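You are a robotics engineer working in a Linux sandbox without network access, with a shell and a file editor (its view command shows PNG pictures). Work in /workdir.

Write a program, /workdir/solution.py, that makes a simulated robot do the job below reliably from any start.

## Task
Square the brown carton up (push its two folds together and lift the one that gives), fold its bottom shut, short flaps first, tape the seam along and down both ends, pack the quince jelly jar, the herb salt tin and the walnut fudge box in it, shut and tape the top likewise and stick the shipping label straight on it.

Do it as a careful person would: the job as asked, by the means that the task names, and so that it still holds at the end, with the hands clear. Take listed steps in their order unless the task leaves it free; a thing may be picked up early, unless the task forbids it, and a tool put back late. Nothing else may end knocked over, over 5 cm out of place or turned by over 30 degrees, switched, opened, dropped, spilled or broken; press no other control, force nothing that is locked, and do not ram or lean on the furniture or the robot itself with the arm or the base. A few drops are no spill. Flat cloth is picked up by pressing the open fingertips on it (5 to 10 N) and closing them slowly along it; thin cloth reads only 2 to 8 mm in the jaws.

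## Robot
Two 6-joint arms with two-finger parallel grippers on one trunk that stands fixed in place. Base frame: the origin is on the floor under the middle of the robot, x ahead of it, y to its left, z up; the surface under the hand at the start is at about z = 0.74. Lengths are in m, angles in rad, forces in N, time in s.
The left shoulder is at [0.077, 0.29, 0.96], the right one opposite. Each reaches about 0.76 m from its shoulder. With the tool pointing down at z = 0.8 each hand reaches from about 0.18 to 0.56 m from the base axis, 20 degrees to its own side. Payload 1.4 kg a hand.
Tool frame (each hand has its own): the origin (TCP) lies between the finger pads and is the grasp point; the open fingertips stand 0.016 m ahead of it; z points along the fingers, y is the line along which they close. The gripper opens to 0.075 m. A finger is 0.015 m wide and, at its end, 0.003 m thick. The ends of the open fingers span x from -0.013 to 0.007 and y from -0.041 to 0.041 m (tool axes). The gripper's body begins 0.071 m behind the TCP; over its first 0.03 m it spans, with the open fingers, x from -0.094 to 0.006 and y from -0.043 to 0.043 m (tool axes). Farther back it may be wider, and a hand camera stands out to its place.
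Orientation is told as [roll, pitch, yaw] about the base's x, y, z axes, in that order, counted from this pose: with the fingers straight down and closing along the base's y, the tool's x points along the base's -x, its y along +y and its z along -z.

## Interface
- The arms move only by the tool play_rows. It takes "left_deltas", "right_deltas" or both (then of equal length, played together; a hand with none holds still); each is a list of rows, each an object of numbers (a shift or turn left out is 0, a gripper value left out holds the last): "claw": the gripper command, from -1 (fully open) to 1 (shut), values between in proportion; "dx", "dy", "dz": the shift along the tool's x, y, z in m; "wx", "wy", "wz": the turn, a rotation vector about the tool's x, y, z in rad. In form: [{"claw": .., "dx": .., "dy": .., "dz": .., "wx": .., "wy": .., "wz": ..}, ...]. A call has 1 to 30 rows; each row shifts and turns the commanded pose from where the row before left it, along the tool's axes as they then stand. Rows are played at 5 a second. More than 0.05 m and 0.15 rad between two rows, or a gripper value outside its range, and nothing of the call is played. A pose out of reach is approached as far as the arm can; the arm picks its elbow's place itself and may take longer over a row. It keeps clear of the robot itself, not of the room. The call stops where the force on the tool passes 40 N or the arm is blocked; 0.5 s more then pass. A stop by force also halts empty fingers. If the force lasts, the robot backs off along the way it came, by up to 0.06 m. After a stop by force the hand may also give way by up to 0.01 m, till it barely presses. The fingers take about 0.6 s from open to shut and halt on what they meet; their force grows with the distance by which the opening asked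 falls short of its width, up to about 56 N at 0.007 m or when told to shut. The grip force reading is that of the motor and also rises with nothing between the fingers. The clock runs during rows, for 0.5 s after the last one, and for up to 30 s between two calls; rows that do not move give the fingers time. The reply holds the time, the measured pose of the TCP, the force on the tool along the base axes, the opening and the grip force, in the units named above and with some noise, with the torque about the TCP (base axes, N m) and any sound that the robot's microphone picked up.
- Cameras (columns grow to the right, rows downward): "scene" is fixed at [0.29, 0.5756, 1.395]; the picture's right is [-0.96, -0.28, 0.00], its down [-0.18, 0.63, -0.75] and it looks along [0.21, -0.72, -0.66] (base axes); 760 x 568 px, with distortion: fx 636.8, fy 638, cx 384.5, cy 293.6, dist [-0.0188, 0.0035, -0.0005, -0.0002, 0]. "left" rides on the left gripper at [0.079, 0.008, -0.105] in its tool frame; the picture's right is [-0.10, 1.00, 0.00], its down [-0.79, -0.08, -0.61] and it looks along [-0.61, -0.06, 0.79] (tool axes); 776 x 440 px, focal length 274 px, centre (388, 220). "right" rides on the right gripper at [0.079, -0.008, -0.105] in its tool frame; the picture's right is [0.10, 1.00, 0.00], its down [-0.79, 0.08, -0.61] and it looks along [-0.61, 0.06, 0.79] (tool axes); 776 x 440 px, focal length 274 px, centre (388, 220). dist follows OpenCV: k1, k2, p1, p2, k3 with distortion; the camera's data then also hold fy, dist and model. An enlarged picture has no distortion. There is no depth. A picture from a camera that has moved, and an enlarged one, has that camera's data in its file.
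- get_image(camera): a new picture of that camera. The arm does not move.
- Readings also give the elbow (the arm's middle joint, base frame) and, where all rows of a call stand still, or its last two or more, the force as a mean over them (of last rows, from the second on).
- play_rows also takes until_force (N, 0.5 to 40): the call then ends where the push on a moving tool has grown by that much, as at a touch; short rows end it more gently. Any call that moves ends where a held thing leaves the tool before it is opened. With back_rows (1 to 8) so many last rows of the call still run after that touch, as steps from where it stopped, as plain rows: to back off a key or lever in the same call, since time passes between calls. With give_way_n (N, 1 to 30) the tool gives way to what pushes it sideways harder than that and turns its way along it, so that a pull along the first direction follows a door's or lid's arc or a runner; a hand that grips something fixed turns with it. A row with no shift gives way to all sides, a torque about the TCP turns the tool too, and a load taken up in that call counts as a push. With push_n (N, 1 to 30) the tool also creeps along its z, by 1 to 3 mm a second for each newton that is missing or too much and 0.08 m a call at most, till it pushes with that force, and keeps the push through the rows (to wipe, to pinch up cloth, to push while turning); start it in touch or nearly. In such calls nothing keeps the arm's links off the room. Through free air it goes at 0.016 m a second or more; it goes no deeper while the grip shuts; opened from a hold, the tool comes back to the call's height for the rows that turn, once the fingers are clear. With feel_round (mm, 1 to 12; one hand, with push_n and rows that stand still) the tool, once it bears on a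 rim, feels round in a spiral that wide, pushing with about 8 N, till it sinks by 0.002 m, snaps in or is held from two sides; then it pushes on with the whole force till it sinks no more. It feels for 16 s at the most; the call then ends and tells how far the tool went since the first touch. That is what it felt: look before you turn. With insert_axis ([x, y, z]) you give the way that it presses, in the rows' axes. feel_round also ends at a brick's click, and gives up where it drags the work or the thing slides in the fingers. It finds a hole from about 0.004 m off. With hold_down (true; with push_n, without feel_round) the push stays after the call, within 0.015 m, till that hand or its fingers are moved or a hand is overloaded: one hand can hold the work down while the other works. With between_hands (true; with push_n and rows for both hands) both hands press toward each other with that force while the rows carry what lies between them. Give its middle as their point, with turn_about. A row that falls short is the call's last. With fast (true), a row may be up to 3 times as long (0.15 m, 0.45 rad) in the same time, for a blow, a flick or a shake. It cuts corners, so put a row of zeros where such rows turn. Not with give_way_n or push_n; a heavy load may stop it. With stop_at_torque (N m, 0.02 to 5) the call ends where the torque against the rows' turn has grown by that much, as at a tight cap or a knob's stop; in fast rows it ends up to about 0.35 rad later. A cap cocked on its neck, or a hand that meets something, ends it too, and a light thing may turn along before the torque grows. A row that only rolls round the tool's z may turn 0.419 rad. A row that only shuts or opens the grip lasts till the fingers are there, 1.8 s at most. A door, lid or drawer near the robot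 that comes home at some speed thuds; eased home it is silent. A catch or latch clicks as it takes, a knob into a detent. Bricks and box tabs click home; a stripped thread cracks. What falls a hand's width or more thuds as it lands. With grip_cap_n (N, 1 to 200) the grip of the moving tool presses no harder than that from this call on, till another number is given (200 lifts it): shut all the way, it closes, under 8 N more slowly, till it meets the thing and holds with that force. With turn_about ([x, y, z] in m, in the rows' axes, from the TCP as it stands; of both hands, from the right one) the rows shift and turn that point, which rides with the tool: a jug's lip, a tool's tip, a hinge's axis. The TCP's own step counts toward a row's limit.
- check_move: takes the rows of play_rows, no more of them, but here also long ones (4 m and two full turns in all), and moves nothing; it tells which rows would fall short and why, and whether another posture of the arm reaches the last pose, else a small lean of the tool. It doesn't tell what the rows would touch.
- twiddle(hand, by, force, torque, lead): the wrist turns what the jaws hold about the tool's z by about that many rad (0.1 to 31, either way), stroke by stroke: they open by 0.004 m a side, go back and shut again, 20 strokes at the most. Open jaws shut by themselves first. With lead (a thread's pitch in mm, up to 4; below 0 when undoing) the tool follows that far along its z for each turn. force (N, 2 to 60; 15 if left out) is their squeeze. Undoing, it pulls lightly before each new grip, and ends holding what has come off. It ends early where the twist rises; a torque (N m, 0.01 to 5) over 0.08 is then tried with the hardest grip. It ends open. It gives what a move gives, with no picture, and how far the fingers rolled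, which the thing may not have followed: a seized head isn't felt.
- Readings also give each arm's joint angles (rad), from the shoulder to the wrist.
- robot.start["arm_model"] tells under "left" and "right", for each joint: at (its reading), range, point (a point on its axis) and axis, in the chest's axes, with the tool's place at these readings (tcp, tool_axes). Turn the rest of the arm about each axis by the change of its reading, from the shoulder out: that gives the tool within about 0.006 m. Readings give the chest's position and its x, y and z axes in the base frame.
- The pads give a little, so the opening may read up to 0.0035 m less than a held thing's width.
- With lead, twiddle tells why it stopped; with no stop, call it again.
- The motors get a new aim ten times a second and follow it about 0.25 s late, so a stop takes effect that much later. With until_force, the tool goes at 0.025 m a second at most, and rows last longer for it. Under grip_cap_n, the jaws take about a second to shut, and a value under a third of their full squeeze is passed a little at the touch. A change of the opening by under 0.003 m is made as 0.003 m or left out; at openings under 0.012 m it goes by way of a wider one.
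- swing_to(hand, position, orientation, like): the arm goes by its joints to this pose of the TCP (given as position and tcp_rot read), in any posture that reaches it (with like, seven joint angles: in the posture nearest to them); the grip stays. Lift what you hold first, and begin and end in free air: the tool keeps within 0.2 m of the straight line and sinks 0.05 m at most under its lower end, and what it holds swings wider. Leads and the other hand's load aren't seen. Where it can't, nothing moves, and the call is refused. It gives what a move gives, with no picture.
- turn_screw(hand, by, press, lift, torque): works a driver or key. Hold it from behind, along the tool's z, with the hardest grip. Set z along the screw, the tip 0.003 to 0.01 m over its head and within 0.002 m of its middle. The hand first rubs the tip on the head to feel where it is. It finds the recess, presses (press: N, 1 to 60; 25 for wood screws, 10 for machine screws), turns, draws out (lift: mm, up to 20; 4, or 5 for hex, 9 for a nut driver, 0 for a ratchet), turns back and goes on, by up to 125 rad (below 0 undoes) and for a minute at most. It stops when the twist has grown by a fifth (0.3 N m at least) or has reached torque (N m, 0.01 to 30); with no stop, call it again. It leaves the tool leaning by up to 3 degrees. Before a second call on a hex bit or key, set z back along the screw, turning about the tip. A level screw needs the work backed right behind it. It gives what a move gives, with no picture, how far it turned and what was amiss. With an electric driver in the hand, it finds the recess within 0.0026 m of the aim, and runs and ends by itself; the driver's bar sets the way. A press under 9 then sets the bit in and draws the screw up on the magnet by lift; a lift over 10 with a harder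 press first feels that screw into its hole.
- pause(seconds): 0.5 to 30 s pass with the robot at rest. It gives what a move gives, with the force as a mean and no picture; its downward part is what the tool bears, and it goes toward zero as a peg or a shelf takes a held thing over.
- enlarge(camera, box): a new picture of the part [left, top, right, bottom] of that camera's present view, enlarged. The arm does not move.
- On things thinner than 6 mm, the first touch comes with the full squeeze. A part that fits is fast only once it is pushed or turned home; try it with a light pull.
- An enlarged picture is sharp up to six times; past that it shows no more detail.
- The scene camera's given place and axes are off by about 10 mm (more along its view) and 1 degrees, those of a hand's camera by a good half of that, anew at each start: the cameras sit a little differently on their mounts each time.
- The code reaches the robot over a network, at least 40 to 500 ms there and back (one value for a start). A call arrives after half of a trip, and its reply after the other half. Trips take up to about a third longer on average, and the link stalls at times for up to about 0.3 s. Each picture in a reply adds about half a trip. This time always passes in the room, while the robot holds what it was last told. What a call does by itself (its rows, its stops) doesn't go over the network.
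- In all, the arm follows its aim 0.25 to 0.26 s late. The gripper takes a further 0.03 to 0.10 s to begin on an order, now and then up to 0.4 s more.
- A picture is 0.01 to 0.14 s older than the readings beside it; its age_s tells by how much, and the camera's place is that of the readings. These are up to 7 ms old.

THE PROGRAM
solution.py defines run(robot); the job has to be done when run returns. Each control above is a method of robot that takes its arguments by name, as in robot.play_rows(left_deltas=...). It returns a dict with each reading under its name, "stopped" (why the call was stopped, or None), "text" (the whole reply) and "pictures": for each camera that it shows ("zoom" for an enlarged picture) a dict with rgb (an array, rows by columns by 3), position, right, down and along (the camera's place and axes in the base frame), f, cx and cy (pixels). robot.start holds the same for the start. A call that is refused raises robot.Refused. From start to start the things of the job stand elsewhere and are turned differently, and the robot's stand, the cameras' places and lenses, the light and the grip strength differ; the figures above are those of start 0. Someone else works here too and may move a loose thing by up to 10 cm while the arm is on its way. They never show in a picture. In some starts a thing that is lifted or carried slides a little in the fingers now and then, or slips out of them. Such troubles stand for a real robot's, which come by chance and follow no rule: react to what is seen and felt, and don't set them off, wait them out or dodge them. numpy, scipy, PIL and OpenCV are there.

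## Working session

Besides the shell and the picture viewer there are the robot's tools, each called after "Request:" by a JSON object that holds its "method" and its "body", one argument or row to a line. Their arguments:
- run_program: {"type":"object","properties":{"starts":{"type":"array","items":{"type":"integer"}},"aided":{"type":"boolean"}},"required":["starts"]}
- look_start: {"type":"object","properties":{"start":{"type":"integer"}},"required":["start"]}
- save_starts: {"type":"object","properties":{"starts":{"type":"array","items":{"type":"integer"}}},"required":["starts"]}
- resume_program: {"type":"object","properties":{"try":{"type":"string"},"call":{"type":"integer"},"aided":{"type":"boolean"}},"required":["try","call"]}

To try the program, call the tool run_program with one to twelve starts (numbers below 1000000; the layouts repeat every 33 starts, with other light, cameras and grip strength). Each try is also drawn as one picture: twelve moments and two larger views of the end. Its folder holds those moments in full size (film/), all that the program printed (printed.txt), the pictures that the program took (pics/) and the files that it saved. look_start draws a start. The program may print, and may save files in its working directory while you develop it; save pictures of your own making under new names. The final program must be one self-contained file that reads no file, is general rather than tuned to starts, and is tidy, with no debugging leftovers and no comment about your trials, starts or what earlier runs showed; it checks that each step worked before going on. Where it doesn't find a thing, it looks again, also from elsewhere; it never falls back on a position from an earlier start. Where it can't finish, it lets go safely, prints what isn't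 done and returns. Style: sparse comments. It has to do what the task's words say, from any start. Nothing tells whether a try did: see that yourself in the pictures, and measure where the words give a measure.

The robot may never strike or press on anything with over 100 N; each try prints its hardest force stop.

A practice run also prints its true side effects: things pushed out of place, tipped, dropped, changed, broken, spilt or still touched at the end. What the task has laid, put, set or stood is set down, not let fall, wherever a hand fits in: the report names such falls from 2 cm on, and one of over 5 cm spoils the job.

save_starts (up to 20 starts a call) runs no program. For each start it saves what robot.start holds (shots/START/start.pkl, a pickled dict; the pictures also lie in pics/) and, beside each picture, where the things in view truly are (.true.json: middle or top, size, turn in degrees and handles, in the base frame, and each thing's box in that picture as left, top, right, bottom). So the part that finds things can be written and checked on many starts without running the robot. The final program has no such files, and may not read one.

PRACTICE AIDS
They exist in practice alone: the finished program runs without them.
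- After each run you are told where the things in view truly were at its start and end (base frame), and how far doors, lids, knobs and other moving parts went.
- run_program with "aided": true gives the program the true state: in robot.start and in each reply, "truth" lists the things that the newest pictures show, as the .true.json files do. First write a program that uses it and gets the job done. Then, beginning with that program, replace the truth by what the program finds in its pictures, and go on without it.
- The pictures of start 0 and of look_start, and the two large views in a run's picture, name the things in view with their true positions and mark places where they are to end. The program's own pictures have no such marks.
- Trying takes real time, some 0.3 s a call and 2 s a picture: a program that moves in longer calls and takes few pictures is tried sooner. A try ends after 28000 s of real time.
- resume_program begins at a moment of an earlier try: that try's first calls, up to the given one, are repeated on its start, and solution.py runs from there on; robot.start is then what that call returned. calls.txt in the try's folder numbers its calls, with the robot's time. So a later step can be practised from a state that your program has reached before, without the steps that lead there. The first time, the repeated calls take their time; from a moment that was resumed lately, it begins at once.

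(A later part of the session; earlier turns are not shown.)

```bash
cd /workdir && cat src/k_tape.py src/l_label.py
```

```text
# ---------------------------------------------------------------- taping

# The roller's way: mm along the seam, mm over the lid, the handle's rise in degrees, N along, N up, and rows.
FAR_HALF = np.array([
    (-150, -58, 82, 0, 0, 0), (-135, -58, 84, 0, 0, 3), (-120.5, -58, 84, 1.5, 0, 4), (-120.5, -58, 84, 5.5, .5, 5),
    (-120.5, -40, 84, 5.5, .8, 3), (-120.5, -24, 84, 5.5, .8, 3), (-120.5, -8, 84, 5.5, .8, 3),
    (-120.5, -8, 84, 1.5, .5, 3), (-118.5, 6, 84, 1.5, .3, 2), (-110, 9, 83, 1.5, -.5, 2), (-110, 8.4, 82, 2.7, -5, 3),
    (-110, 9, 82, 1, -.5, 3), (-97, 13, 80, 1, 0, 3), (-97, 12, 80, .5, -6, 3), (-60, 12, 68, .5, -6, 5)])
NEAR_HALF = np.array([
    FAR_HALF[-1], (0, 12, 56, .5, -6, 6), (50, 12, 48, .5, -6, 5), (98, 12, 43, .5, -6, 5), (100, 12, 42, .5, -2, 2),
    (110, 8.4, 42, 0, -1.5, 2), (110, 8.4, 42, -1.8, -5, 3), (111, 9, 41, 0, -1, 3), (121.5, 3, 39, 0, -.3, 2),
    (120.5, -9, 36, -1, -.3, 2), (120.5, -9, 36, -5.5, -.5, 4), (120.5, -26, 31, -5.5, -.8, 3),
    (120.5, -42, 30, -5.5, -.8, 3), (120.5, -56, 30, -5.5, -.8, 3)])
CUTS = np.array([NEAR_HALF[-1], *((120.5, -56, rise, -4.5, -.3, 3) for rise in range(38, 69, 6))])
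BACKHAND = pose(ry(-rad(20)) @ axes(-EZ, EX), [-.045, -.017, .008]) @ shift(-TIP)
FOREHANDS = pose(ry(-rad(np.arange(10, 36, 6.0))) @ axes(-EZ, -EX), [-.06, -.017, .012]) @ shift(-TIP)


def gun_at(along, up, rise):
    """The gun's frame in the lid's."""
    R = ry(-rad(rise)) @ np.array([[-1.0, 0, 0], [0, 0, 1], [0, 1, 0]])
    return pose(R, np.array([along, 0, up]) / 1000) @ shift(-ROLLER)


def backhand_merit(rig, G):
    return best_of('right', BACKHAND[None], over(rig, 'gun', G), hand_points(.055))[1]


def stage_gun(rig):
    """Lays the tape gun aside, turned so that the right hand can take it as it has to for taping."""
    G, points = rig.places['gun'], points_of('gun')
    x, y, yaw = grid(np.arange(.3, .53, .02), np.arange(-.74, -.5, .02), rad(np.arange(0, 61, 10)))
    spots = pose(rz(yaw), np.c_[x, y, 0 * x + TABLE])
    P = apply(spots, points[::2])
    busy = rings(SPOT[False], .2, [TABLE])
    if rig.carton.angle == FLAT:
        busy = np.vstack([busy, apply(flat_goal(rig), [[.3, -.1, 0], [.3, 0, 0], [.26, .12, 0]])])
    away = np.linalg.norm(P[:, :, None, :2] - busy[:, :2], axis=3).min((1, 2))
    cost = 8 * np.maximum(0, 0.1 - away) + np.hypot(x - .37, y + .66)
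    cost += 99 * ((rig.on_table(apply(spots, [.03, 0, 0])) < 0.05) | (rig.room(P, ['gun']).min(1) < 0.02))
    best = (-9, None, None)
    for k in np.argsort(cost)[:150]:
        if 1 - cost[k] > best[0] and (merit := backhand_merit(rig, spots[k])) > 0.3:
            stages = over(rig, 'gun', spots[k]) + over(rig, 'gun', G)
            j, other = best_of('right', FOREHANDS, stages, hand_points(.055), room=.012)
            best = max(best, (min(merit, other) - cost[k], spots[k], j), key=lambda plan: plan[0])
    need(best[0] > -1, 'there is no room for the tape gun')
    pick_up(rig, 'right', 'gun', FOREHANDS, 0.1 * np.abs(np.arange(len(FOREHANDS)) - best[2]))
    if rig.home is None:
        rig.home = rig.places['gun']
    put_down(rig, 'right', best[1])


def return_gun(rig):
    stages = over(rig, 'gun', rig.home)
    merits = [best_of('right', H[None], stages, hand_points(.055), room=.012)[1] for H in FOREHANDS]
    pick_up(rig, 'right', 'gun', FOREHANDS, -np.array(merits))
    put_down(rig, 'right', rig.home)


def gun_sweep(rig, lid, H, legs, asked=False):
    """The right arm and the gun as solids at each leg, where they stand or where they are asked to."""
    sweep = []
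    for *place, along, up, _ in legs:
        T = lid @ gun_at(*place) @ H
        if asked:
            T = fk('right', rig['right'].asked(T, lid[:3, :3] @ [along, 0, up]))
        sweep.append({**arm_solids('right', T, GRIPS['gun'][0]), **solids_of('gun', T @ inv(H))})
    return sweep


def roll_on(rig, lid, H, legs):
    """Goes from the first leg to the last, and lets the arm catch up after each."""
    for start, (*place, along, up, rows) in zip(legs, legs[1:]):
        path = [lid @ gun_at(*point) @ H for point in np.linspace(start[:3], place, int(rows) + 1)[1:]]
        rig.play({'right': path}, pushes={'right': lid[:3, :3] @ [along, 0, up]})
        rig.debug_roller(lid, H, place, along, up)


def cut_tape(rig, lid, H):
    """Tips the gun till the blade is heard to cut, and draws it off the wall."""
    before = rig.snaps
    for legs in zip(CUTS, CUTS[1:]):
        roll_on(rig, lid, H, legs)
        if rig.snaps > before:
            break
    along, up, rise = legs[1][:3]
    roll_on(rig, lid, H, [legs[1], (along, up, rise, 0, 0, 3), (along + 25, up, rise, 0, 0, 4)])


def hold_aside(rig, lid, H):
    """The left hand leaves the seam and holds the carton by the far edge of its lid."""
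    arm, P = rig['left'], lid @ shift([.06, -.06, 0])
    late = NEAR_HALF[[2, 6, 11, 13]]
    stages = [(P, {**rig.solids(), **solids}) for solids in gun_sweep(rig, lid, H, [NEAR_HALF[0], *late])]
    stages += [(P, grown(solids, 0.02), -EZ * 15) for solids in gun_sweep(rig, lid, H, [*late, CUTS[5]], True)]
    hold, merit = choose('left', stages, lambda R: 0.4 * np.arccos(-R[:, 2, 2]))
    need(merit > 0.1, 'the left hand finds no way to hold the carton')
    rig.press(left=0 * EZ)
    rig.move(left=raised(arm.aim, 0.025))
    arm.point = TIP
    rig.travel(left=raised(P @ hold, 0.025), jaws={'left': 0})
    rig.move(left=P @ hold, step=0.01, pushes={'left': -EZ * 3})
    rig.press(left=-EZ * 15)


def tape_cover(views, F, lengths):
    """How much of a stretch along the frame's x is seen to be redder than the card beside it; nan if out of sight."""
    along, across = np.meshgrid(lengths, (-.055, .055, -.008, .008))
    P, rises = apply(F, np.stack([along, across, 0 * along], -1)), []
    for view in views:
        if unit(view.eye - F[:3, 3]) @ F[:3, 2] > 0.3:
            red = view.read(view.tinted((1, 0, 0), 1), P)
            rises.append(red[2:] - np.fmin(*red[:2]))
    rises = np.ma.median(np.ma.masked_invalid(np.reshape(rises, (-1, 2, len(lengths)))), 0) if rises else None
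    return np.nan if rises is None or rises.count() < 0.7 * rises.size else (rises > 0.12).mean()


def taped(rig):
    """Whether tape is seen all along the seam and down both ends."""
    lid = rig.see_carton(rig.carton).lid()
    views = rig.glance(rig.carton.points())
    for hand, way, lengths in (('right', 0, np.arange(-.1, .101, .01)), ('right', -1, np.arange(-.01, .0151, .005)),
                               ('left', 1, np.arange(-.015, .0101, .005))):
        F = lid @ pose(ry(way * np.pi / 2), [way * (LONG / 2 + CARD), 0, -.025 * abs(way)])
        for aside in (0, .5, -.5):
            if np.isnan(tape_cover(views, F, lengths)):
                views += rig.visit(hand, F[:3, 3], aside * F[:3, 1] - F[:3, 2] - 0.7 * EZ, 0.26)
        rig.debug_tape(views, F, lengths)
        if tape_cover(views, F, lengths) < 0.8:
            return False
    return True


def tape(rig):
    """Shuts the long flaps and runs one strip up the far wall, along the seam and down the near wall."""
    if backhand_merit(rig, rig.places['gun']) < 0.15:
        stage_gun(rig)
    lid = hold_shut(rig, gun_sweep(rig, rig.carton.lid(), BACKHAND, FAR_HALF[[1, 6, 9, -1]])).lid()
    H = pick_up(rig, 'right', 'gun', BACKHAND[None])
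    rig['right'].point = apply(inv(H), ROLLER)
    rig.travel(right=lid @ gun_at(*FAR_HALF[0, :3]) @ H)
    rig.settle('right')
    rig.press(left=-EZ * 17)
    rig.mark('ready%d' % rig.carton.upright())
    lay_strip(rig, lid, H)


def lay_strip(rig, lid, H):
    before = rig.snaps
    roll_on(rig, lid, H, FAR_HALF)
    hold_aside(rig, lid, H)
    roll_on(rig, lid, H, NEAR_HALF)
    whole = rig.snaps == before
    cut_tape(rig, lid, H)
    rig.press(left=0 * EZ)
    rig.move(left=raised(rig['left'].aim, 0.03))
    rig.travel(left=REST['left'])
    put_down(rig, 'right', rig.places['gun'])
    need(taped(rig) and whole, 'the tape does not run all the way')
# ---------------------------------------------------------------- the label

def plan_label(rig, L, lid):
    """A pinch on the label's overhanging corner, how the label tips in it on the stand, and its place on the lid."""
    slant, side, roll, turn, first, last = grid(range(15, 76, 15), (-1, 1), (-1, 1), (0, 180), range(0, 31, 5),
                                                (5, 10, 15))
    ahead, up = np.c_[np.cos(rad(slant)), -side * np.sin(rad(slant)), 0 * slant], roll[:, None] * EZ
    tips = np.c_[0 * slant - 0.03, side * 0.02, 0 * slant]
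    holds = pose(np.stack([np.cross(up, ahead), up, ahead], -1), tips) @ shift(-TIP)

    def tipped(pitch, across):
        corner = np.c_[0 * slant + LABEL[0] / 2, -side * across, 0 * slant]
        return shift(corner) @ pose(rotv(np.cross(EZ, ahead) * rad(pitch)[:, None])) @ shift(-corner)

    taken = tipped(first, 0.02)
    places = pose(rz(rad(turn))) @ shift(side[:, None] * EY * 0.037)
    laid = places @ tipped(last, LABEL[1] / 2)
    meeting = pose((taken @ holds)[:, :3, :3], tips) @ shift(-TIP)
    low = pose((laid @ holds)[:, :3, :3], apply(places @ holds, TIP) + EZ * 0.006) @ shift(-TIP)
    options = np.array([meeting @ shift(-EZ * 0.04), meeting, taken @ holds, laid @ holds, low @ shift(-EZ * 0.04)])
    points = hand_points(0.01)
    k = select('left', 'place the label', options, [(T, rig.solids()) for T in (L, L, L, lid, lid)],
               points[points[:, 2] < -0.012], first * .012 + last * .015 + abs(slant - 60) * .003, 0.008)
    return holds[k], meeting[k], taken[k], places[k], laid[k], low[k]


def take_label(rig, lid):
    """The left hand pinches the label's overhanging corner and lifts it off its stand. Returns the plan for it."""
    L = raised(rig.see('label', 'left', closely=True), LABEL_HEIGHT)
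    H, meeting, taken, place, laid, low = plan_label(rig, L, lid)
    rig.travel(left=L @ meeting @ shift(-EZ * 0.04), jaws={'left': 0.035})
    rig.move(left=L @ meeting, step=0.015)
    rig.settle('left')
    parts = np.linspace(0, 1, 7)
    rig.play({'left': [between(L @ meeting, L @ taken @ H, t) for t in parts] + [L @ taken @ H] * 2},
             {'left': 0.024 * (1 - parts)})
    rig.move(left=raised(rig['left'].aim, 0.025), step=0.008)
    rig['left'].carry(apply(inv(H), shell([*-LABEL / 2, 0], [*LABEL / 2, 0], .02)))
    return H, lid @ place, lid @ laid @ H, lid @ low


def see_label(rig, L, loose):
    """How the label lies off the pose L, as a motion in the level plane, and how much of its outline is there."""
    def motion(x):
        return shift(L[:3, 3] + [*x[:2], 0]) @ pose(rz(x[2])) @ shift(-L[:3, 3])

    def model(x):
        return [([plate(nudge(motion(x) @ L, [0, 0, *x[3:], 0]), -LABEL / 2, LABEL / 2, 0)], LIGHT)]

    views = rig.glance(apply(L, shell([-.09] * 3, [.09] * 3, 1)))
    for aside in (.5, 0, None):
        x, share, errors = fit(views, model, np.zeros(6), [.01, .01, .2, *np.array([.005, .15, .15]) * loose],
                               (.02, .012, .008, .004, .003))
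        rig.debug_label(views, L, x, share, errors)
        if aside is None or (share > 0.6 and errors[:2].max() < 0.003):
            return motion(x), share
        views += rig.visit('right', L[:3, 3], [.3, aside, -1], 0.28)


def stick_label(rig):
    """The left hand lays the label on one half of the lid; the right one presses it on, part by part."""
    left, lid = rig['left'], rig.see_carton(rig.carton).lid()
    H, D, T, low = take_label(rig, lid)
    rig.travel(left=raised(T, 0.03))
    rig.settle('left')
    left.carry()
    off, share = see_label(rig, left.now() @ inv(H), 1)
    need(share > 0.3, 'the label is not in the fingers')
    back = rig.see_carton(rig.carton).lid() @ inv(lid)
    D, T, low = back @ D, back @ inv(off) @ T, back @ inv(off) @ low
    dabs = [D @ shift([u, v, 0]) for u, v in ((.025, 0), (.042, 0), (.008, 0), (-.012, 0), (-.04, 0))]
    stages = [*((dabs[0], {**rig.solids(), **arm_solids('left', low @ shift(-EZ * back), .01)}) for back in (0, .04)),
              (raised(dabs[0], .04), {**rig.solids(), **arm_solids('left', raised(T, .03), .01)}),
              (dabs[1], rig.solids()), (dabs[-1], rig.solids())]
    K, merit = choose('right', stages, lambda R: 0.5 * np.arccos(-R[:, 2, 2]))
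    need(merit > 0.1, 'the right hand finds no way to press the label on')

    def dab(P):
        rig.move(right=[raised(P @ K, .015), raised(P @ K, .003)], step=.015)
        rig.move(right=P @ K, step=.005, pushes={'right': -EZ * 6})

    def lift():
        rig.press(right=0 * EZ)
        rig.move(right=raised(rig['right'].aim, .015))

    rig.move(left=raised(T, 0.02))
    rig.settle('left')
    rig.move(left=[T, low], step=.008)
    rig.travel(right=raised(dabs[0] @ K, .04), jaws={'right': 0})
    dab(dabs[0])
    rig.grip('left', .008, 3)
    rig.move(left=raised(low, .002) @ shift(-EZ * .04), step=.008)
    rig.travel(left=REST['left'])
    for P in dabs[1:]:
        lift()
        dab(P)
    lift()
    rig.travel(right=REST['right'])
    rig.label = D


def check_label(rig):
    off, share = see_label(rig, rig.label, 0.02)
    need(share > 0.3, 'the label is not on the lid')
    need(abs(heading(off[:3, 0])) < rad(10), 'the label is on askew')
```

```bash
cd /workdir && cat tmp/t17.py; echo ------; cat tmp/t16.py; echo ------; cat tmp/ed.py; echo -----; cat tmp/dry.sh; echo ----; cat tmp/dall.py; echo ----; cat dev/dry.py
```

```text
import sys; sys.path.insert(0,'/workdir/tmp')
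from t12 import *
R=load(sys.argv[1]); win=list(zip(map(int,sys.argv[2::2]),map(int,sys.argv[3::2])))
for h in HANDS:
    S=[r for r in R if r['hand']==h and not r['push'].any() and r['weight']==0 and r['rows']<30 and ('travel' in r['who'] or 'settle' in r['who']) and any(a<=r['n']<=b for a,b in win)]
    ex=np.array([r['cmd']-r['read'] for r in S]); lag=np.array([r['lag'] for r in S]); G=np.array([grav(h,r['read']) for r in S]); print(h,len(S))
    for j in range(6):
        m=abs(lag[:,j])>.99; s=lag[m,j]; g=G[m,j]; A=np.c_[s,s*abs(g),g]; w=np.ones(m.sum())
        for _ in range(5):
            c=np.linalg.lstsq(A*w[:,None],ex[m,j]*w,rcond=1e-4)[0]; res=ex[m,j]-A@c; w=1/np.sqrt(1+(res/.005)**2)
        print(f' j{j+1} n={m.sum()} a={c[0]*1e3:.1f} b={c[1]*1e3:.0f} sag={c[2]*1e3:.0f} mad {1.48*np.median(abs(res))*1e3:.1f} sd {res.std()*1e3:.1f}  old sd {(ex[m,j]-s*FRICTION[j]).std()*1e3:.1f}')
------
import sys; sys.path.insert(0,'/workdir/tmp')
from t12 import *
def gt(h,q):
    T,J,_=chain(h,q); return grav(h,q)
if __name__=='__main__':
  R=load(sys.argv[1]); W,Hh=1500,130; img=np.full((8*Hh,W,3),255,np.uint8); N=R[-1]['n']
  for a,h in enumerate(HANDS):
    S=[r for r in R if r['hand']==h and not r['push'].any() and r['weight']==0 and r['rows']<30 and ('travel' in r['who'])]
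    for k in range(4):
        y0=(a*4+k)*Hh+Hh//2
        for v in(-10,0,10): cv2.line(img,(0,y0-v*5),(W,y0-v*5),(200,200,200) if v else(0,0,0))
        cv2.putText(img,h+' '+['x','y','z','rot/3'][k],(3,y0-40),0,.5,(0,0,0))
    for r in S:
        g=grav(h,r['read']); fr=FRICTION*1; fr[1]=.062*abs(g[1]); C=fk(h,r['cmd']-r['lag']*fr); T=fk(h,r['read']); x=int(r['n']/N*(W-10))
        for k in range(3): cv2.circle(img,(x,int((a*4+k)*Hh+Hh/2-np.clip((C-T)[k,3]*1e3,-13,13)*5)),3,(0,0,0),-1)
        for k,col in enumerate(((0,0,255),(0,160,0),(255,0,0))): cv2.circle(img,(x,int((a*4+3)*Hh+Hh/2-np.clip(logr(C[:3,:3]@T[:3,:3].T)[k]*333,-13,13)*5)),2,col,-1)
  for n in range(0,N,50): cv2.putText(img,str(n),(int(n/N*(W-10)),4*Hh+5),0,.4,(0,0,200))
  cv2.imwrite('/workdir/tmp/m.png',img)
------
def edit(f,*pairs):
    s=open(f).read()
    for a,b in pairs:
        assert s.count(a)==1,(f,a,s.count(a))
        s=s.replace(a,b)
    open(f,'w').write(s)
def cut(f,a,b,new):
    """replace from the start of a up to the start of b (b=None: end)"""
    s=open(f).read(); assert s.count(a)==1,(f,a,s.count(a)); i=s.index(a); j=len(s) if b is None else s.index(b,i+1)
    open(f,'w').write(s[:i]+new+s[j:])
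-----
#!/bin/bash
cd /workdir; timeout 550 python3 dev/dry.py ${1:-3} 2>&1 | cut -c1-${3:-250} | tail -${2:-60}
----
"""dry runs over layouts: python tmp/dall.py steps(comma) layouts..."""
import sys,os; os.environ['DRY']='1'; os.environ['OMP_NUM_THREADS']='1'; os.environ['OPENBLAS_NUM_THREADS']='1'; sys.path.insert(0,'/workdir/dev')
import io,contextlib,multiprocessing,traceback
from dry import Dummy
from lab import *
import lab
OPT['quiet']=True
def spy(name,f):
    o=getattr(lab,name)
    def w(*a,**k):
        r=o(*a,**k); t=f(r,*a)
        if t: print(' ',t)
        return r
    setattr(lab,name,w)
spy('slide_flat',lambda r,g,D:f"slide{mm(D[:2,3]-g.c0[:2,3])}{deg(wrap(heading(D[:3,0])-heading(g.c0[:3,0]))):.0f}")
spy('flat_goal',lambda r,g:setattr(g,'c0',g.carton.frame))
spy('put_down',lambda r,g,h,G:f"{g.cur}{mm(G[:2,3])}"+(f"{deg(heading(G[:3,0])):.0f}" if g.cur=='gun' else '') if caller(3)!='lay_strip' and caller(3)!='return_gun' else 0)
def one(n):
    f=io.StringIO(); t=time.time(); d=Dummy(n)
    with contextlib.redirect_stdout(f):
        try: start(d,eval(sys.argv[1]))
        except Exception: print('EXC',traceback.format_exc()[-400:])
    L=[]
    for l in f.getvalue().split('\n'):
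        l=l.strip().split(' z=')[0]
        if l and l not in L and not any(k in l for k in os.environ.get('SKIP','zzz').split(',')): L.append(l)
    return f'{n} ({time.time()-t:.0f}s,{d.t:.0f}s): '+'; '.join(L)
with multiprocessing.Pool(2) as p:
    for r in p.imap(one,list(map(int,sys.argv[2:])) or range(33)): print(r[:420],flush=True)
----
"""dry run: python3 dev/dry.py START  (kinematic dummy, blank pictures)"""
import sys,os,json,pickle,runpy; sys.path.insert(0,'/workdir/dev')
from kin import *
class Dummy:
    class Refused(Exception): pass
    def __init__(s,n):
        s.start=pickle.load(open(f'/workdir/shots/{n}/start.pkl','rb')); T={}
        for c in ['scene','left','right']:
            for t in json.load(open(f'/workdir/shots/{n}/pics/000_{c}.true.json'))['things']: T[t['name']]=t
        s.start['truth']=list(T.values()); s.n=n
        s.T={h:pose(rpy(s.start[h+'_tcp_rot']),s.start[h+'_position']) for h in SIDE}; s.t=0; s.w={h:.075 for h in SIDE}
        s.X={}
        for h in SIDE:
            p=s.start['pictures'][h]; s.X[h]=inv(s.T[h])@pose(np.c_[p['right'],p['down'],p['along']],p['position'])
    def reply(s):
        r=dict(stopped=None,text='',time=round(s.t,1),pictures={})
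        for h in SIDE:
            r[h+'_position']=list(s.T[h][:3,3]); r[h+'_tcp_rot']=list(Rotation.from_matrix(s.T[h][:3,:3]@DOWN).as_euler('xyz'))
            r[h+'_force']=[0,0,0]; r[h+'_moment']=[0,0,0]; r[h+'_width']=s.w[h]; r[h+'_grip_force']=0
        return r
    def play_rows(s,left_deltas=None,right_deltas=None,**k):
        for h,rows in (('left',left_deltas),('right',right_deltas)):
            for r in rows or []:
                v=np.array([r.get(k,0) for k in ('dx','dy','dz','wx','wy','wz')]); s.T[h]=s.T[h]@pose(rotv(v[3:]),v[:3])
                if 'claw' in r: s.w[h]=round((1-r['claw'])*.0375,4)
        s.t+=.7+.2*len(left_deltas or right_deltas); return s.reply()
    def swing_to(s,hand,position,orientation): s.T[hand]=pose(rpy(orientation),position); s.t+=2; return s.reply()
    def check_move(s,**k): return dict(text='',stopped=None)
    def pause(s,seconds): s.t+=seconds; return s.reply()
    def get_image(s,camera):
        p=dict(s.start['pictures'][camera])
        if camera in SIDE:
            C=s.T[camera]@s.X[camera]; p.update(position=C[:3,3],right=C[:3,0],down=C[:3,1],along=C[:3,2])
        return dict(stopped=None,text='',pictures={camera:p})
    def enlarge(s,camera,box): return dict(stopped=None,text='',pictures={'zoom':s.get_image(camera)['pictures'][camera]})
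if __name__=='__main__':
    os.makedirs('/tmp/dry',exist_ok=True); os.chdir('/tmp/dry'); os.environ['DRY']='1'
    d=Dummy(int(sys.argv[1])); runpy.run_path('/workdir/solution.py')['run'](d); print('dry ok',d.t)
```

```bash
cd /workdir && grep -v "^   [0-9]" runs/079_start0/printed.txt | grep -v "TEXT" | cut -c1-230 | head -150
```

```text
  cal 0.53 0.29 [ 0.3  1.9 -1.7  0.4 -2.1  0.8] [-1.7  0.9  0.1  1.2 -1.  -0.8] trunk [  0   0  -3  -7 -23   1] flat [ 511 -110] -79.0
  found box [-1 -1] jar [ 0 -1] tin [ 3 -1] gun [-2  2] label [ 0 -3] table [ 295 -791] 0.0 1.26 4
MARK s0 call 45
[47 116s] pick_up gun at [ 494 -445] moved [ 2 -1] err [-0.2  1. ] 0.1 tilt 0 1
[58 133s] put_down gun at [ 356 -663] moved [-4 -3] err [-1.   3.1] 0.9 tilt 0 1
MARK s1 call 58
[62 139s] open_up? [ 525 -181  746] yaw=-79 up=0.00 wall=2.0  | err=[-0.8  0.7 -0.3] rot=[-0.   0.1 -0.1] wall+0.0  slr:0.82/1.2 
[67 145s] (pin -0.1240 -0.0033) [ 529 -183  746] yaw=-79 up=0.00 wall=2.0  l:[  13 -123    2] e=[-5  5 -2] r:[256 -85  35] e=[ 3 -8 -4]
[72 151s] (pin -0.1273 0.0005) [ 529 -182  746] yaw=-79 up=0.00 wall=2.0  l:[  12 -127    1] e=[-6  5 -3] r:[256 -86  35] e=[ 2 -9 -5]
[79 160s] (touch) [ 529 -182  746] yaw=-79 up=0.00 wall=2.0  l:[  13 -128    2] e=[-5  3 -2] r:[250 -84   7] e=[ 5 -8  2]
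[81 163s] (20) [ 533 -176  746] yaw=-77 up=0.00 wall=2.0  l:[  14 -129    2] e=[-7  6 -2] r:[ 211 -100   49] e=[-26 -14   1]
[83 167s] (opened) [ 533 -176  746] yaw=-77 up=0.00 wall=2.0  l:[  14 -129    2] e=[-7  6 -2] r:[ 74 -92 125] e=[ -5 -11  -4]
[85 170s] (eased) [ 533 -176  746] yaw=-77 up=0.00 wall=2.0  l:[  14 -129    2] e=[-7  6 -2] r:[218 -90 151] e=[ 4 -5  4]
[88 173s] (unpinned) [ 534 -177  746] yaw=-77 up=0.00 wall=2.0  l:[   8 -162   22] e=[-11   2 -18] r:[216 -92 152] e=[ 4 -6  5]
[92 178s] open_up [ 534 -177  746] yaw=-77 up=0.00 wall=2.0  | err=[ 0.2 -1.8  0.4] rot=[-0.   0.1  0. ] wall+0.6  slr:0.90/1.4 
MARK half call 92
[96 186s] open_up? [ 534 -177  746] yaw=-77 up=0.00 wall=2.0  | err=[-0.5 -1.3 -1.6] rot=[-0.   0.  -0.5] wall-1.0 fb+7 slr:0.83/1.7 
[101 192s] (pin -0.1240 -0.0040) [ 538 -178  746] yaw=-77 up=0.00 wall=2.0  l:[  14 -123    2] e=[-4  5 -1] r:[260 -83  41] e=[ 4 -6  1]
[106 198s] (pin -0.1280 -0.0005) [ 538 -178  746] yaw=-77 up=0.00 wall=2.0  l:[  13 -126    1] e=[-6  5 -2] r:[261 -83  40] e=[ 5 -6  1]
[113 207s] (touch) [ 538 -178  746] yaw=-77 up=0.00 wall=2.0  l:[  14 -128    2] e=[-5  4 -2] r:[250 -87   7] e=[ 4 -8  2]
[115 210s] (20) [ 541 -173  746] yaw=-75 up=0.00 wall=2.0  l:[  14 -128    2] e=[-6  6 -2] r:[ 208 -103   46] e=[-30 -16  -2]
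[117 214s] (opened) [ 541 -173  746] yaw=-75 up=0.00 wall=2.0  l:[  14 -128    2] e=[-6  6 -2] r:[ 75 -94 122] e=[ -5 -13  -7]
[119 217s] (eased) [ 542 -173  746] yaw=-75 up=0.00 wall=2.0  l:[  14 -128    2] e=[-6  6 -2] r:[218 -92 144] e=[ 4 -6 -3]
[122 220s] (unpinned) [ 543 -174  746] yaw=-75 up=0.00 wall=2.0  l:[  10 -161   23] e=[ -8   2 -17] r:[217 -93 145] e=[ 3 -6 -2]
[126 226s] open_up [ 543 -174  746] yaw=-75 up=0.00 wall=2.0  | err=[ 0.1 -1.9  0.6] rot=[-0.   0.1  0.1] wall+0.7  slr:0.86/1.4 
MARK half call 126
[130 233s] open_up? [ 543 -174  746] yaw=-75 up=0.00 wall=2.0  | err=[-0.  -1.2 -1.7] rot=[-0.   0.  -0.2] wall-1.2 fb+8 slr:0.82/1.9 
[135 239s] (pin -0.1240 -0.0037) [ 547 -175  746] yaw=-75 up=0.00 wall=2.0  l:[  14 -123    2] e=[-6  4 -2] r:[260 -81  40] e=[ 5 -4  0]
[140 245s] (pin -0.1278 -0.0007) [ 547 -175  746] yaw=-75 up=0.00 wall=2.0  l:[  14 -126    2] e=[-5  5 -2] r:[261 -81  40] e=[ 5 -3  0]
[147 254s] (touch) [ 547 -175  746] yaw=-75 up=0.00 wall=2.0  l:[  15 -128    3] e=[-4  4 -1] r:[250 -85   7] e=[ 4 -6  2]
[149 257s] (20) [ 550 -170  746] yaw=-74 up=0.00 wall=2.0  l:[  16 -128    2] e=[-5  6 -1] r:[222 -96  46] e=[-16 -10  -2]
[151 261s] (opened) [ 550 -170  746] yaw=-74 up=0.00 wall=2.0  l:[  16 -128    2] e=[-5  6 -1] r:[ 74 -92 124] e=[ -6 -12  -6]
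[153 264s] (eased) [ 550 -170  746] yaw=-74 up=0.00 wall=2.0  l:[  16 -128    2] e=[-5  6 -1] r:[219 -90 145] e=[ 4 -5 -2]
[156 267s] (unpinned) [ 550 -170  746] yaw=-74 up=0.00 wall=2.0  l:[   8 -160   20] e=[-11   2 -20] r:[218 -91 145] e=[ 4 -6 -2]
[160 273s] open_up [ 550 -170  746] yaw=-74 up=0.00 wall=2.0  | err=[-0.1 -1.5  0.4] rot=[-0.   0.1  0.1] wall+0.6 fb+6 slr:0.90/1.4 
MARK half call 160
[164 280s] open_up? [ 550 -170  746] yaw=-74 up=0.00 wall=2.0  | err=[-0.  -2.2 -1.8] rot=[-0.   0.  -0.5] wall-1.2 fb+8 slr:0.82/1.9 
[169 286s] (pin -0.1240 -0.0043) [ 552 -171  746] yaw=-74 up=0.00 wall=2.0  l:[  15 -123    2] e=[-6  3 -2] r:[262 -80  39] e=[ 6 -6 -1]
[174 292s] (pin -0.1283 -0.0013) [ 552 -171  746] yaw=-74 up=0.00 wall=2.0  l:[  16 -126    2] e=[-6  4 -1] r:[263 -79  38] e=[ 6 -5 -1]
[181 301s] (touch) [ 552 -171  746] yaw=-74 up=0.00 wall=2.0  l:[  17 -127    3] e=[-5  2 -1] r:[250 -83   7] e=[ 2 -7  2]
[183 304s] (20) [ 552 -165  763] yaw=-73 up=0.00 wall=15.8  l:[  17 -128    3] e=[-6  4 -1] r:[246 -83  41] e=[ 6 -3 -7]
[185 308s] (opened) [529 -80 815] yaw=-72 up=-0.00 wall=101.4 rb=4 l:[  18 -128    3] e=[-6  6 -1] r:[ 84 -93 124] e=[  0 -13  -5]
[187 311s] (eased) [ 549 -144  794] yaw=-72 up=0.00 wall=44.1  l:[  17 -128    3] e=[-6  6 -1] r:[222 -92 146] e=[ 4 -6 -1]
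[190 314s] (unpinned) [ 551 -145  794] yaw=-72 up=0.00 wall=43.7  l:[  10 -160   19] e=[-11   1 -20] r:[220 -94 146] e=[ 3 -8 -1]
[194 320s] open_up [ 551 -145  794] yaw=-72 up=0.00 wall=43.7  | err=[-0.1 -2.1  0. ] rot=[-0.   0.  -0.7] wall+0.2  slr:0.69/1.9 
MARK half call 194
[198 328s] stand_up? [ 551 -145  794] yaw=-72 up=-0.00 wall=43.7  | err=[-0.6 -2.7 -0.4] rot=[-0.  -0.  -0.3] wall-0.3  slr:0.72/1.9 
[203 343s] (stood) [ 441 -178  873] yaw=137 up=-0.99 wall=49.5 bb=-3 l:[ 392 -308   48] e=[ 5  0 -4] r:[-8 59 41] e=[3 7 6]
[211 361s] stand_up [ 438 -168  866] yaw=142 up=-1.00 wall=49.7  | err=[-1.2 -1.2  0.2] rot=[-0.   0.  -0.5] wall+0.1  slr:0.46/6.3 slrr:0.50/2.9 
MARK stood call 211
[215 366s] square_up? [ 430 -190  868] yaw=146 up=-1.00 wall=46.2  | err=[ 0.3  1.6 -1.3] rot=[-1.1  0.8 -1.4] wall-0.5 bb+14 slr:0.60/2.6 
[215 366s] HITCH the carton has moved
[216 366s] (HITCH the carton has moved) [ 430 -190  868] yaw=146 up=-1.00 wall=46.2  l:[ 30 -87  59] e=[  4  -5 -12] r:[57 40 88] e=[-1  6 -3]
[227 383s] persist [ 429 -188  866] yaw=150 up=-1.00 wall=46.2  | err=[-0.5 -1.8  0.1] rot=[ 0.   0.  -0.2] wall-1.6 bb+14 slr:0.72/3.0 
[232 390s] square_up? [ 429 -188  866] yaw=150 up=-1.00 wall=46.2  | err=[-0.9  1.   0.1] rot=[ 0.  0. -1.] wall+0.0 bb+15 slr:0.58/2.6 
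[237 400s] (sheared) [ 439 -183  870] yaw=137 up=-1.00 wall=135.0 bb=-16 fb=-14 l:[ 87 -59  24] e=[ -1  -9 -14] r:[-53  61  28] e=[14 11 -9]
[246 417s] square_up [ 438 -181  866] yaw=134 up=-1.00 wall=84.2 bb=-6 fb=-6 | err=[-0.5  1.   0.1] rot=[ 0.   0.  -0.8] wall+0.7  slr:0.55/3.2 slrr:0.54/2.8 
MARK s2 call 246
  low l fold a short flap: m=0.27 z=[-0.04 -0.55 -0.83]
  low r fold a short flap: m=0.28 z=[ 0.26  0.49 -0.83]
  low l fold a short flap: m=0.27 z=[-0.04 -0.55 -0.83]
  low r fold a short flap: m=0.28 z=[ 0.26  0.49 -0.83]
[250 422s] fold_short_flaps? [ 438 -181  866] yaw=134 up=-1.00 wall=84.2 bb=-6 fb=-6 | err=[-0.3 -0.3  0.1] rot=[-0.   0.  -0.9] wall+0.1  slr:0.55/2.2 
[260 441s] (bent) [ 440 -183  866] yaw=133 up=-1.00 wall=87.4 bb=-5 fb=-6 lb=137 rb=136 l:[ 69   1 -38] e=[-4  1  8] r:[-66   6 -41] e=[1 7 6]
[265 444s] fold_short_flaps [ 439 -181  866] yaw=133 up=-1.00 wall=87.3 bb=-4 fb=-6 lb=81 rb=79 | err=[-0.4  0.8  0.1] rot=[ 0.   0.  -1.3] wall-0.2  slr:0.65/1.9 
MARK short0 call 265
  low l bend a long flap: m=0.35 z=[ 0.63 -0.71 -0.31]
[272 458s] pinch_end? [ 439 -181  866] yaw=133 up=-1.00 wall=87.3 bb=-4 fb=-6 lb=81 rb=79 | err=[-0.9  2.1  0.1] rot=[ 0. -0. -1.] wall+1.2  slr:0.66/3.1 slrr:0.69/2.0 
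[281 470s] (held) [ 436 -178  867] yaw=131 up=-1.00 wall=87.3 bb=7 fb=-9 lb=90 rb=91 l:[ 73 -83  55] e=[-1 -1  2] r:[-7 31 -3] e=[-3 -4 27]
[282 473s] HITCH the arm was stopped (stopped in row 13 (right hand): the force on the tool passed its limit at 53 N (the readings are from after the stop); the commanded pose is now the measured one)
[283 473s] (HITCH the arm was stopped (stopped in row 13 (right hand): the force on the tool passed its limit at 53 N (the readings are from after the stop); the commanded pose is now the measured one)) [ 438 -174  867] yaw=133 up
[294 491s] persist [ 430 -177  866] yaw=136 up=-1.00 wall=87.3 fb=26 lb=91 rb=79 | err=[-0.1 -1.3  0.1] rot=[ 0.   0.  -0.5] wall+0.7 lb-8 slr:0.72/2.6 
  low l bend a long flap: m=0.41 z=[ 0.68 -0.67 -0.31]
[298 497s] pinch_end? [ 430 -177  866] yaw=136 up=-1.00 wall=87.3 fb=26 lb=91 rb=79 | err=[-0.2 -1.6  0.2] rot=[-0.   0.  -0.8] wall+0.1  slr:0.69/2.0 
[307 512s] (held) [ 431 -175  866] yaw=135 up=-1.00 wall=88.2 bb=6 fb=25 lb=87 rb=79 l:[ 78 -48  48] e=[ 1 -2 -1] r:[-3 32  8] e=[ 0 -7 38]
[309 516s] (rolled) [ 415 -191  865] yaw=134 up=-1.00 wall=89.8 bb=25 fb=27 lb=83 rb=83 bt=15 ft=-3 l:[ 80 -46  51] e=[ 4 -8 42] r:[-6 10  3] e=[-3 -6 32]
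[317 527s] let_spring [ 437 -174  866] yaw=136 up=-1.00 wall=87.4 bb=7 fb=42 lb=88 rb=87 | err=[-0.3  1.4  0.2] rot=[-0.   0.  -0.9] wall+0.4  slr:0.65/2.6 
  low l bend a long flap: m=0.58 z=[ 0.67 -0.67 -0.31]
[321 532s] pinch_end? [ 437 -174  866] yaw=136 up=-1.00 wall=87.4 bb=7 fb=42 lb=88 rb=87 | err=[0.1 0.8 0.1] rot=[ 0.   0.  -0.5] wall+0.2  slr:0.67/2.5 
[329 549s] (rolled) [ 436 -170  867] yaw=135 up=-1.00 wall=87.3 bb=81 fb=42 lb=89 rb=90 l:[81 19  4] e=[ 1 -2 -3] r:[-40 143 100] e=[ 2  2 -2]
[335 555s] let_spring [ 426 -179  866] yaw=134 up=-1.00 wall=87.3 bb=46 fb=42 lb=88 rb=89 | err=[-0.4  0.2  0.2] rot=[-0.   0.  -0.5] wall-0.3  slr:0.61/2.5 
MARK s3 call 335
[339 560s] hold_shut? [ 426 -179  866] yaw=134 up=-1.00 wall=87.3 bb=46 fb=42 lb=88 rb=89 | err=[-0.4  1.3  0.1] rot=[ 0.   0.  -0.8] wall+0.7  slr:0.65/2.4 
[352 588s] hold_shut [ 421 -183  866] yaw=136 up=-1.00 wall=87.3 bb=46 fb=55 lb=89 rb=89 | err=[-0.9  1.3  0.1] rot=[ 0.   0.  -1.1] wall+0.2 fb+35 bb+44 slr:0.47/2.6 slrr:0.49/2.2 slrr:0.49/2.2 slrrr:0.45/2.1 
  low r take the gun: m=0.52 z=[ 0.29  0.18 -0.94]
[354 594s] pick_up gun at [ 351 -668] moved [-5 -4] err [-6.  -1.3] 0.1 tilt 0 1
MARK ready0 call 360
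[375 630s] HITCH the arm was stopped (stopped in row 4 (left hand): the held thing left the tool; the commanded pose is now the measured one)
[376 630s] (HITCH the arm was stopped (stopped in row 4 (left hand): the held thing left the tool; the commanded pose is now the measured one)) [ 424 -207  866] yaw=133 up=-1.00 wall=87.3 bb=34 fb=43 lb=93 rb=88 l:[ 52 -38  18] e=
[388 656s] put_down gun at [ 352 -665] moved [1 2] err [-4.8  0.8] 0.6 tilt 0 1
[392 662s] persist [ 425 -221  866] yaw=134 up=-1.00 wall=87.9 bb=36 fb=38 lb=88 rb=88 | err=[-1.3 -0.   0.1] rot=[0.1 0.  0. ] wall-1.1 bb+54 fb+52 slr:0.56/2.8 
[399 678s] hold_shut? [ 425 -221  866] yaw=134 up=-1.00 wall=87.9 bb=36 fb=38 lb=88 rb=88 | err=[-1.1  0.5  0.1] rot=[ 0.   0.  -0.4] wall-0.4 bb+54 fb+52 slr:0.44/2.5 slrr:0.53/2.1 
[406 687s] hold_shut [ 425 -221  866] yaw=134 up=-1.00 wall=87.9 bb=90 fb=90 lb=90 rb=90 | err=[-1.4  1.7  0.1] rot=[ 0.   0.  -0.9] wall-0.5  slr:0.57/2.2 
  low r take the gun: m=0.52 z=[ 0.29  0.17 -0.94]
[408 693s] pick_up gun at [ 351 -667] moved [-1 -2] err [-6.2 -1. ] 0.4 tilt 0 1
MARK ready0 call 414
[461 786s] put_down gun at [ 350 -667] moved [-1  0] err [-6.  -0.2] -0.0 tilt 0 1
[472 809s] taped [444 -52 866] yaw=162 up=-1.00 wall=87.9 bb=90 fb=90 rb=90 | err=[ -20.8 -167.4    0. ] rot=[  0.1  -0.  -28.6] wall-0.5  sl:0.20/16.6 slr:0.12/8.3 slrl:0.10/4.0 slrlr:0.16/2.9 BAD
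  tape sl 1.0
  low r look: m=-0.20 z=[ 0.16  0.53 -0.83]
     p=[ 606 -224  980] z=[ 0.16  0.53 -0.83] q=[-0.09  1.05  0.45  1.51  1.    2.12] m=-0.06 table 30
  low r look: m=-1.84 z=[ 0.08  0.16 -0.98]
     p=[ 620 -177 1008] z=[ 0.08  0.16 -0.98] q=[0.13 1.05 0.24 1.74 1.42 2.61] m=-0.55 table 30
  tape slr 1.0
  tape slrl 1.0
MARK s4 call 482
  low l turn_over: m=0.67 z=[ 0.82 -0.25 -0.51]
  low r turn_over: m=0.53 z=[ 0.04  0.96 -0.26]
[485 842s] turn_over? [444 -52 866] yaw=162 up=-1.00 wall=87.9 bb=90 fb=90 lb=90 rb=90 | err=[ 1.6 -4.   0.1] rot=[-0.1  0.   0.1] wall-0.2  sl:0.67/1.9 
[491 850s] (turn 10) [452 -47 866] yaw=157 up=-1.00 wall=87.9 bb=90 fb=90 lb=90 rb=90 l:[112  20 -52] e=[ 3 -2 -3] r:[-110   32  -50] e=[-2  1 -1]
[493 853s] (turn 36) [482 -66 868] yaw=139 up=-1.00 wall=87.9 bb=90 fb=90 lb=90 rb=90 l:[112  62 -35] e=[ 0 -2  1] r:[-104   72  -33] e=[ 0 -1  0]
[495 856s] (turn 65) [ 506 -103  867] yaw=150 up=-1.00 wall=87.9 bb=90 fb=90 lb=90 rb=90 l:[87 42 -3] e=[-30   1  46] r:[-17 157 -38] e=[ 36 -18   9]
[497 858s] (turn 90) [ 509 -115  866] yaw=150 up=-1.00 wall=87.9 bb=90 fb=90 lb=90 rb=90 bt=7 l:[87 43 -4] e=[-39  11  99] r:[ -7 151 -95] e=[ 37 -15   8]
[512 894s] turn_over [534 -67 866] yaw=143 up=-1.00 wall=87.9 bb=90 fb=90 rb=90 | err=[-109.2 -112.7  -71.6] rot=[ -0.   -0.  -31.4] wall+2.1 bb-90 rb-90 bt+91 fb-90 rt+90 slr:0.26/11.9 slrr:0.12/5.0 slrrl:0.17/3.9 slrrlr:0.18/3.3
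[516 902s] turn_over? [534 -67 866] yaw=143 up=-1.00 wall=87.9 bb=90 fb=90 rb=90 | err=[-0.6 -0.4  0.1] rot=[-0.  -0.  -0.5] wall-0.3  slr:0.71/2.4 
[521 909s] (turn 10) [522 -81 882] yaw=138 up=-0.99 wall=87.9 bb=90 fb=90 rb=90 l:[110  -4 -77] e=[ 2 -7 -2] r:[-110    6  -62] e=[-2  1 -6]
[523 912s] (turn 36) [ 475 -124  862] yaw=123 up=-0.99 wall=92.1  l:[110  -4 -42] e=[ 3 -6 -4] r:[-109  -15  -24] e=[-1  1 -4]
[525 915s] (turn 65) [ 432 -173  846] yaw=109 up=-0.70 wall=92.1  l:[108  -1 -38] e=[ 1 -2 -3] r:[-109  -23  -25] e=[-1  4 -2]
[527 917s] (turn 90) [ 426 -177  804] yaw=108 up=-1.00 wall=92.1  l:[107   7 -48] e=[ 0 -3  2] r:[-110   -4  -32] e=[-1  2 -1]
[533 925s] turn_over [ 427 -179  795] yaw=108 up=-1.00 wall=92.1  | err=[ 3.3 -0.5 71.5] rot=[ 0.  -0.   0.8] wall-4.1 bb+89 lb+91 fb+91 rb+90 slr:0.59/2.5 BAD
MARK s5 call 533
[538 932s] shift_carton? [ 427 -179  795] yaw=108 up=-1.00 wall=92.1  | err=[ 0.5 -2.8 -0. ] rot=[0.  0.  0.6] wall-0.1  slr:0.52/2.8 
[546 943s] shift_carton [ 467 -189  795] yaw=135 up=-1.00 wall=92.1  | err=[-1.2 -1.8 -0.2] rot=[0. 0. 0.] wall+0.1  slr:0.61/2.9 
[549 949s] pick_up box at [394 122] moved [ 20 -58] err [-3.3 23.8] -0.8 tilt 0 2
  low l take the box: m=0.67 z=[ 0.07 -0.57 -0.82]
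[552 951s] pick_up box at [400  96] moved [  6 -26] err [ 2.8 -2.2] -0.2 tilt 0 2
  low l take the box: m=0.32 z=[ 0.08 -0.57 -0.82]
[554 954s] pick_up box at [400  95] moved [0 0] err [ 2.5 -2.7] -0.2 tilt 0 1
[566 978s] put_down box at [354  -2] moved [ 4 -2] err [-0.2 -1.5] -0.3 tilt 0 1
[569 989s] pick_up box at [355   1] moved [1 3] err [1.2 1.5] -0.9 tilt 0 1
[577 1006s] stow [ 467 -189  795] yaw=135 up=-1.00 wall=92.1  | err=[-1.3  2.  -0.3] rot=[ 0.   0.  -0.2] wall+0.3  sl:0.13/18.1 sl:0.13/18.1 sll:0.62/2.7 
[583 1017s] (stowed) [ 467 -189  795] yaw=135 up=-1.00 wall=92.1  l:[ 419 -274  173] e=[ 1  0 -1] r:[ 12 -29 -79] e=[0 2 0]
[588 1028s] pick_up jar at [471  81] moved [ 0 -4] err [ 0.3 -2.9] -0.0 tilt 0 1
[599 1045s] put_down jar at [348 -19] moved [-2  1] err [-2.6 -2.7] -0.0 tilt 0 1
[602 1053s] pick_up jar at [352 -13] moved [4 5] err [1.5 2.8] -0.0 tilt 0 1
[610 1067s] stow [ 467 -189  795] yaw=135 up=-1.00 wall=92.1  | err=[ 0.2 -0.8 -0.3] rot=[ 0.   0.  -0.5] wall+0.3  sl:0.13/20.3 sl:0.13/20.3 sll:0.55/3.2 sll:0.55/3.2 
[614 1076s] (stowed) [ 467 -189  795] yaw=135 up=-1.00 wall=92.1  l:[ 418 -274  172] e=[ 0  0 -2] r:[  2  22 -38] e=[ 3 -1 10]
[623 1092s] pick_up tin at [498 223] moved [-1  0] err [ 1.7 -0.9] -0.0 tilt 0 3
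[632 1109s] put_down tin at [349 -19] moved [-1  1] err [ 0.  -1.5] -0.0 tilt 0 1
[635 1116s] pick_up tin at [351 -15] moved [1 3] err [1.1 2. ] -0.0 tilt 0 1
[643 1132s] stow [ 467 -189  795] yaw=135 up=-1.00 wall=92.1  | err=[-1.3  2.6 -0.3] rot=[0.  0.  0.2] wall+0.3  sl:0.09/17.0 sl:0.09/17.0 sll:0.86/6.9 sll:0.86/6.9 
[647 1141s] (stowed) [ 467 -189  795] yaw=135 up=-1.00 wall=92.1  l:[ 417 -274  172] e=[-1  0 -2] r:[ 70  21 -61] e=[1 0 2]
MARK s6 call 650
  low r fold a short flap: m=0.55 z=[ 0.22  0.36 -0.91]
  low r fold a short flap: m=0.55 z=[ 0.22  0.36 -0.91]
[654 1152s] fold_short_flaps? [ 467 -189  795] yaw=135 up=-1.00 wall=92.1  | err=[-0.3 -0.6 -0.3] rot=[ 0.  0. -1.] wall-0.0  slr:0.50/1.9 
[663 1170s] (bent) [ 467 -189  795] yaw=135 up=-1.00 wall=92.1 lb=139 rb=120 l:[ 57  -3 -30] e=[-6 -2  6] r:[-68   1 -42] e=[-1  3  5]
[668 1174s] fold_short_flaps [ 467 -189  795] yaw=135 up=-1.00 wall=92.1 lb=82 rb=70 | err=[ 0.3 -1.6 -0.3] rot=[ 0.   0.  -0.7] wall+0.4  slr:0.53/2.1 
MARK short1 call 668
  low l bend a long flap: m=0.41 z=[ 0.66 -0.68 -0.31]
```

```bash
cd /workdir && cat tmp/t12.py | head -30; ls runs/079_start0/pics | wc -l; ls runs/079_start0/pics/*.png | wc -l; awk '{print $2,$3,$4}' runs/079_start0/calls.txt | head -5; grep -c get_image runs/079_start0/calls.txt; grep -c enlarge runs/079_start0/calls.txt; grep -c play_rows runs/079_start0/calls.txt; python tmp/t17.py 079_start0 0 45
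```

```text
import sys; sys.path.insert(0,'/workdir/dev')
from lab import *
def load(run):
    R=[]
    with open(f'/workdir/runs/{run}/joints.pkl','rb') as f:
        while 1:
            try: R.append(pickle.load(f))
            except EOFError: break
    return R
def grav(h,q):
    T,J,_=chain(h,q); out=leaning(h,q,EZ*1.0,HAND_CENTRE)-q
    return out*STIFFNESS
if __name__=='__main__':
  for run in sys.argv[1:]:
    R=load(run)
    for h in HANDS:
        S=[r for r in R if r['hand']==h and not r['push'].any() and r['weight']==0 and 'travel' in r['who'] and r['rows']<30]
        ex=np.array([r['cmd']-r['read'] for r in S]); lag=np.array([r['lag'] for r in S]); G=np.array([grav(h,r['read']) for r in S]); Q=np.array([r['read'] for r in S])
        print(run,h,len(S))
        for j in range(6):
            out=[]
            for s in (1,-1):
                m=lag[:,j]*s>.99
                A=np.c_[np.ones(m.sum()),G[m,j]]; c=np.linalg.lstsq(A,ex[m,j],rcond=None)[0]
                out.append(f"dir{s:+d} n={m.sum()} med {np.median(ex[m,j])*1e3:.1f} sd {ex[m,j].std()*1e3:.1f} fit {c[0]*1e3:.1f}+{c[1]*1e3:.0f}*g res {(ex[m,j]-A@c).std()*1e3:.1f}")
            print(' j',j+1,f'g {G[:,j].min():.2f}..{G[:,j].max():.2f}',*out,sep=' | ')
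648
324
0.1 s enlarge
3.5 s play_rows
7.0 s play_rows
7.2 s get_image
11.3 s play_rows
253
68
698
left 12
 j1 n=12 a=6.0 b=0 sag=0 mad 2.0 sd 1.9  old sd 2.1
 j2 n=12 a=14.7 b=12 sag=-2 mad 2.5 sd 3.4  old sd 3.6
 j3 n=11 a=31.6 b=-41 sag=7 mad 3.5 sd 4.1  old sd 5.3
 j4 n=12 a=8.0 b=189 sag=43 mad 4.5 sd 5.5  old sd 10.2
 j5 n=11 a=15.7 b=106 sag=110 mad 2.0 sd 2.5  old sd 10.3
 j6 n=12 a=12.4 b=-596 sag=624 mad 3.2 sd 4.0  old sd 5.3
right 12
 j1 n=12 a=5.6 b=0 sag=0 mad 2.7 sd 3.3  old sd 3.4
 j2 n=11 a=-2.3 b=66 sag=5 mad 3.5 sd 2.7  old sd 7.0
 j3 n=12 a=16.1 b=14 sag=13 mad 5.6 sd 4.7  old sd 6.0
 j4 n=11 a=10.7 b=50 sag=11 mad 6.2 sd 6.1  old sd 6.4
 j5 n=11 a=10.8 b=181 sag=73 mad 3.1 sd 3.8  old sd 8.8
 j6 n=12 a=19.6 b=-5904 sag=3970 mad 3.8 sd 4.5  old sd 7.5
```

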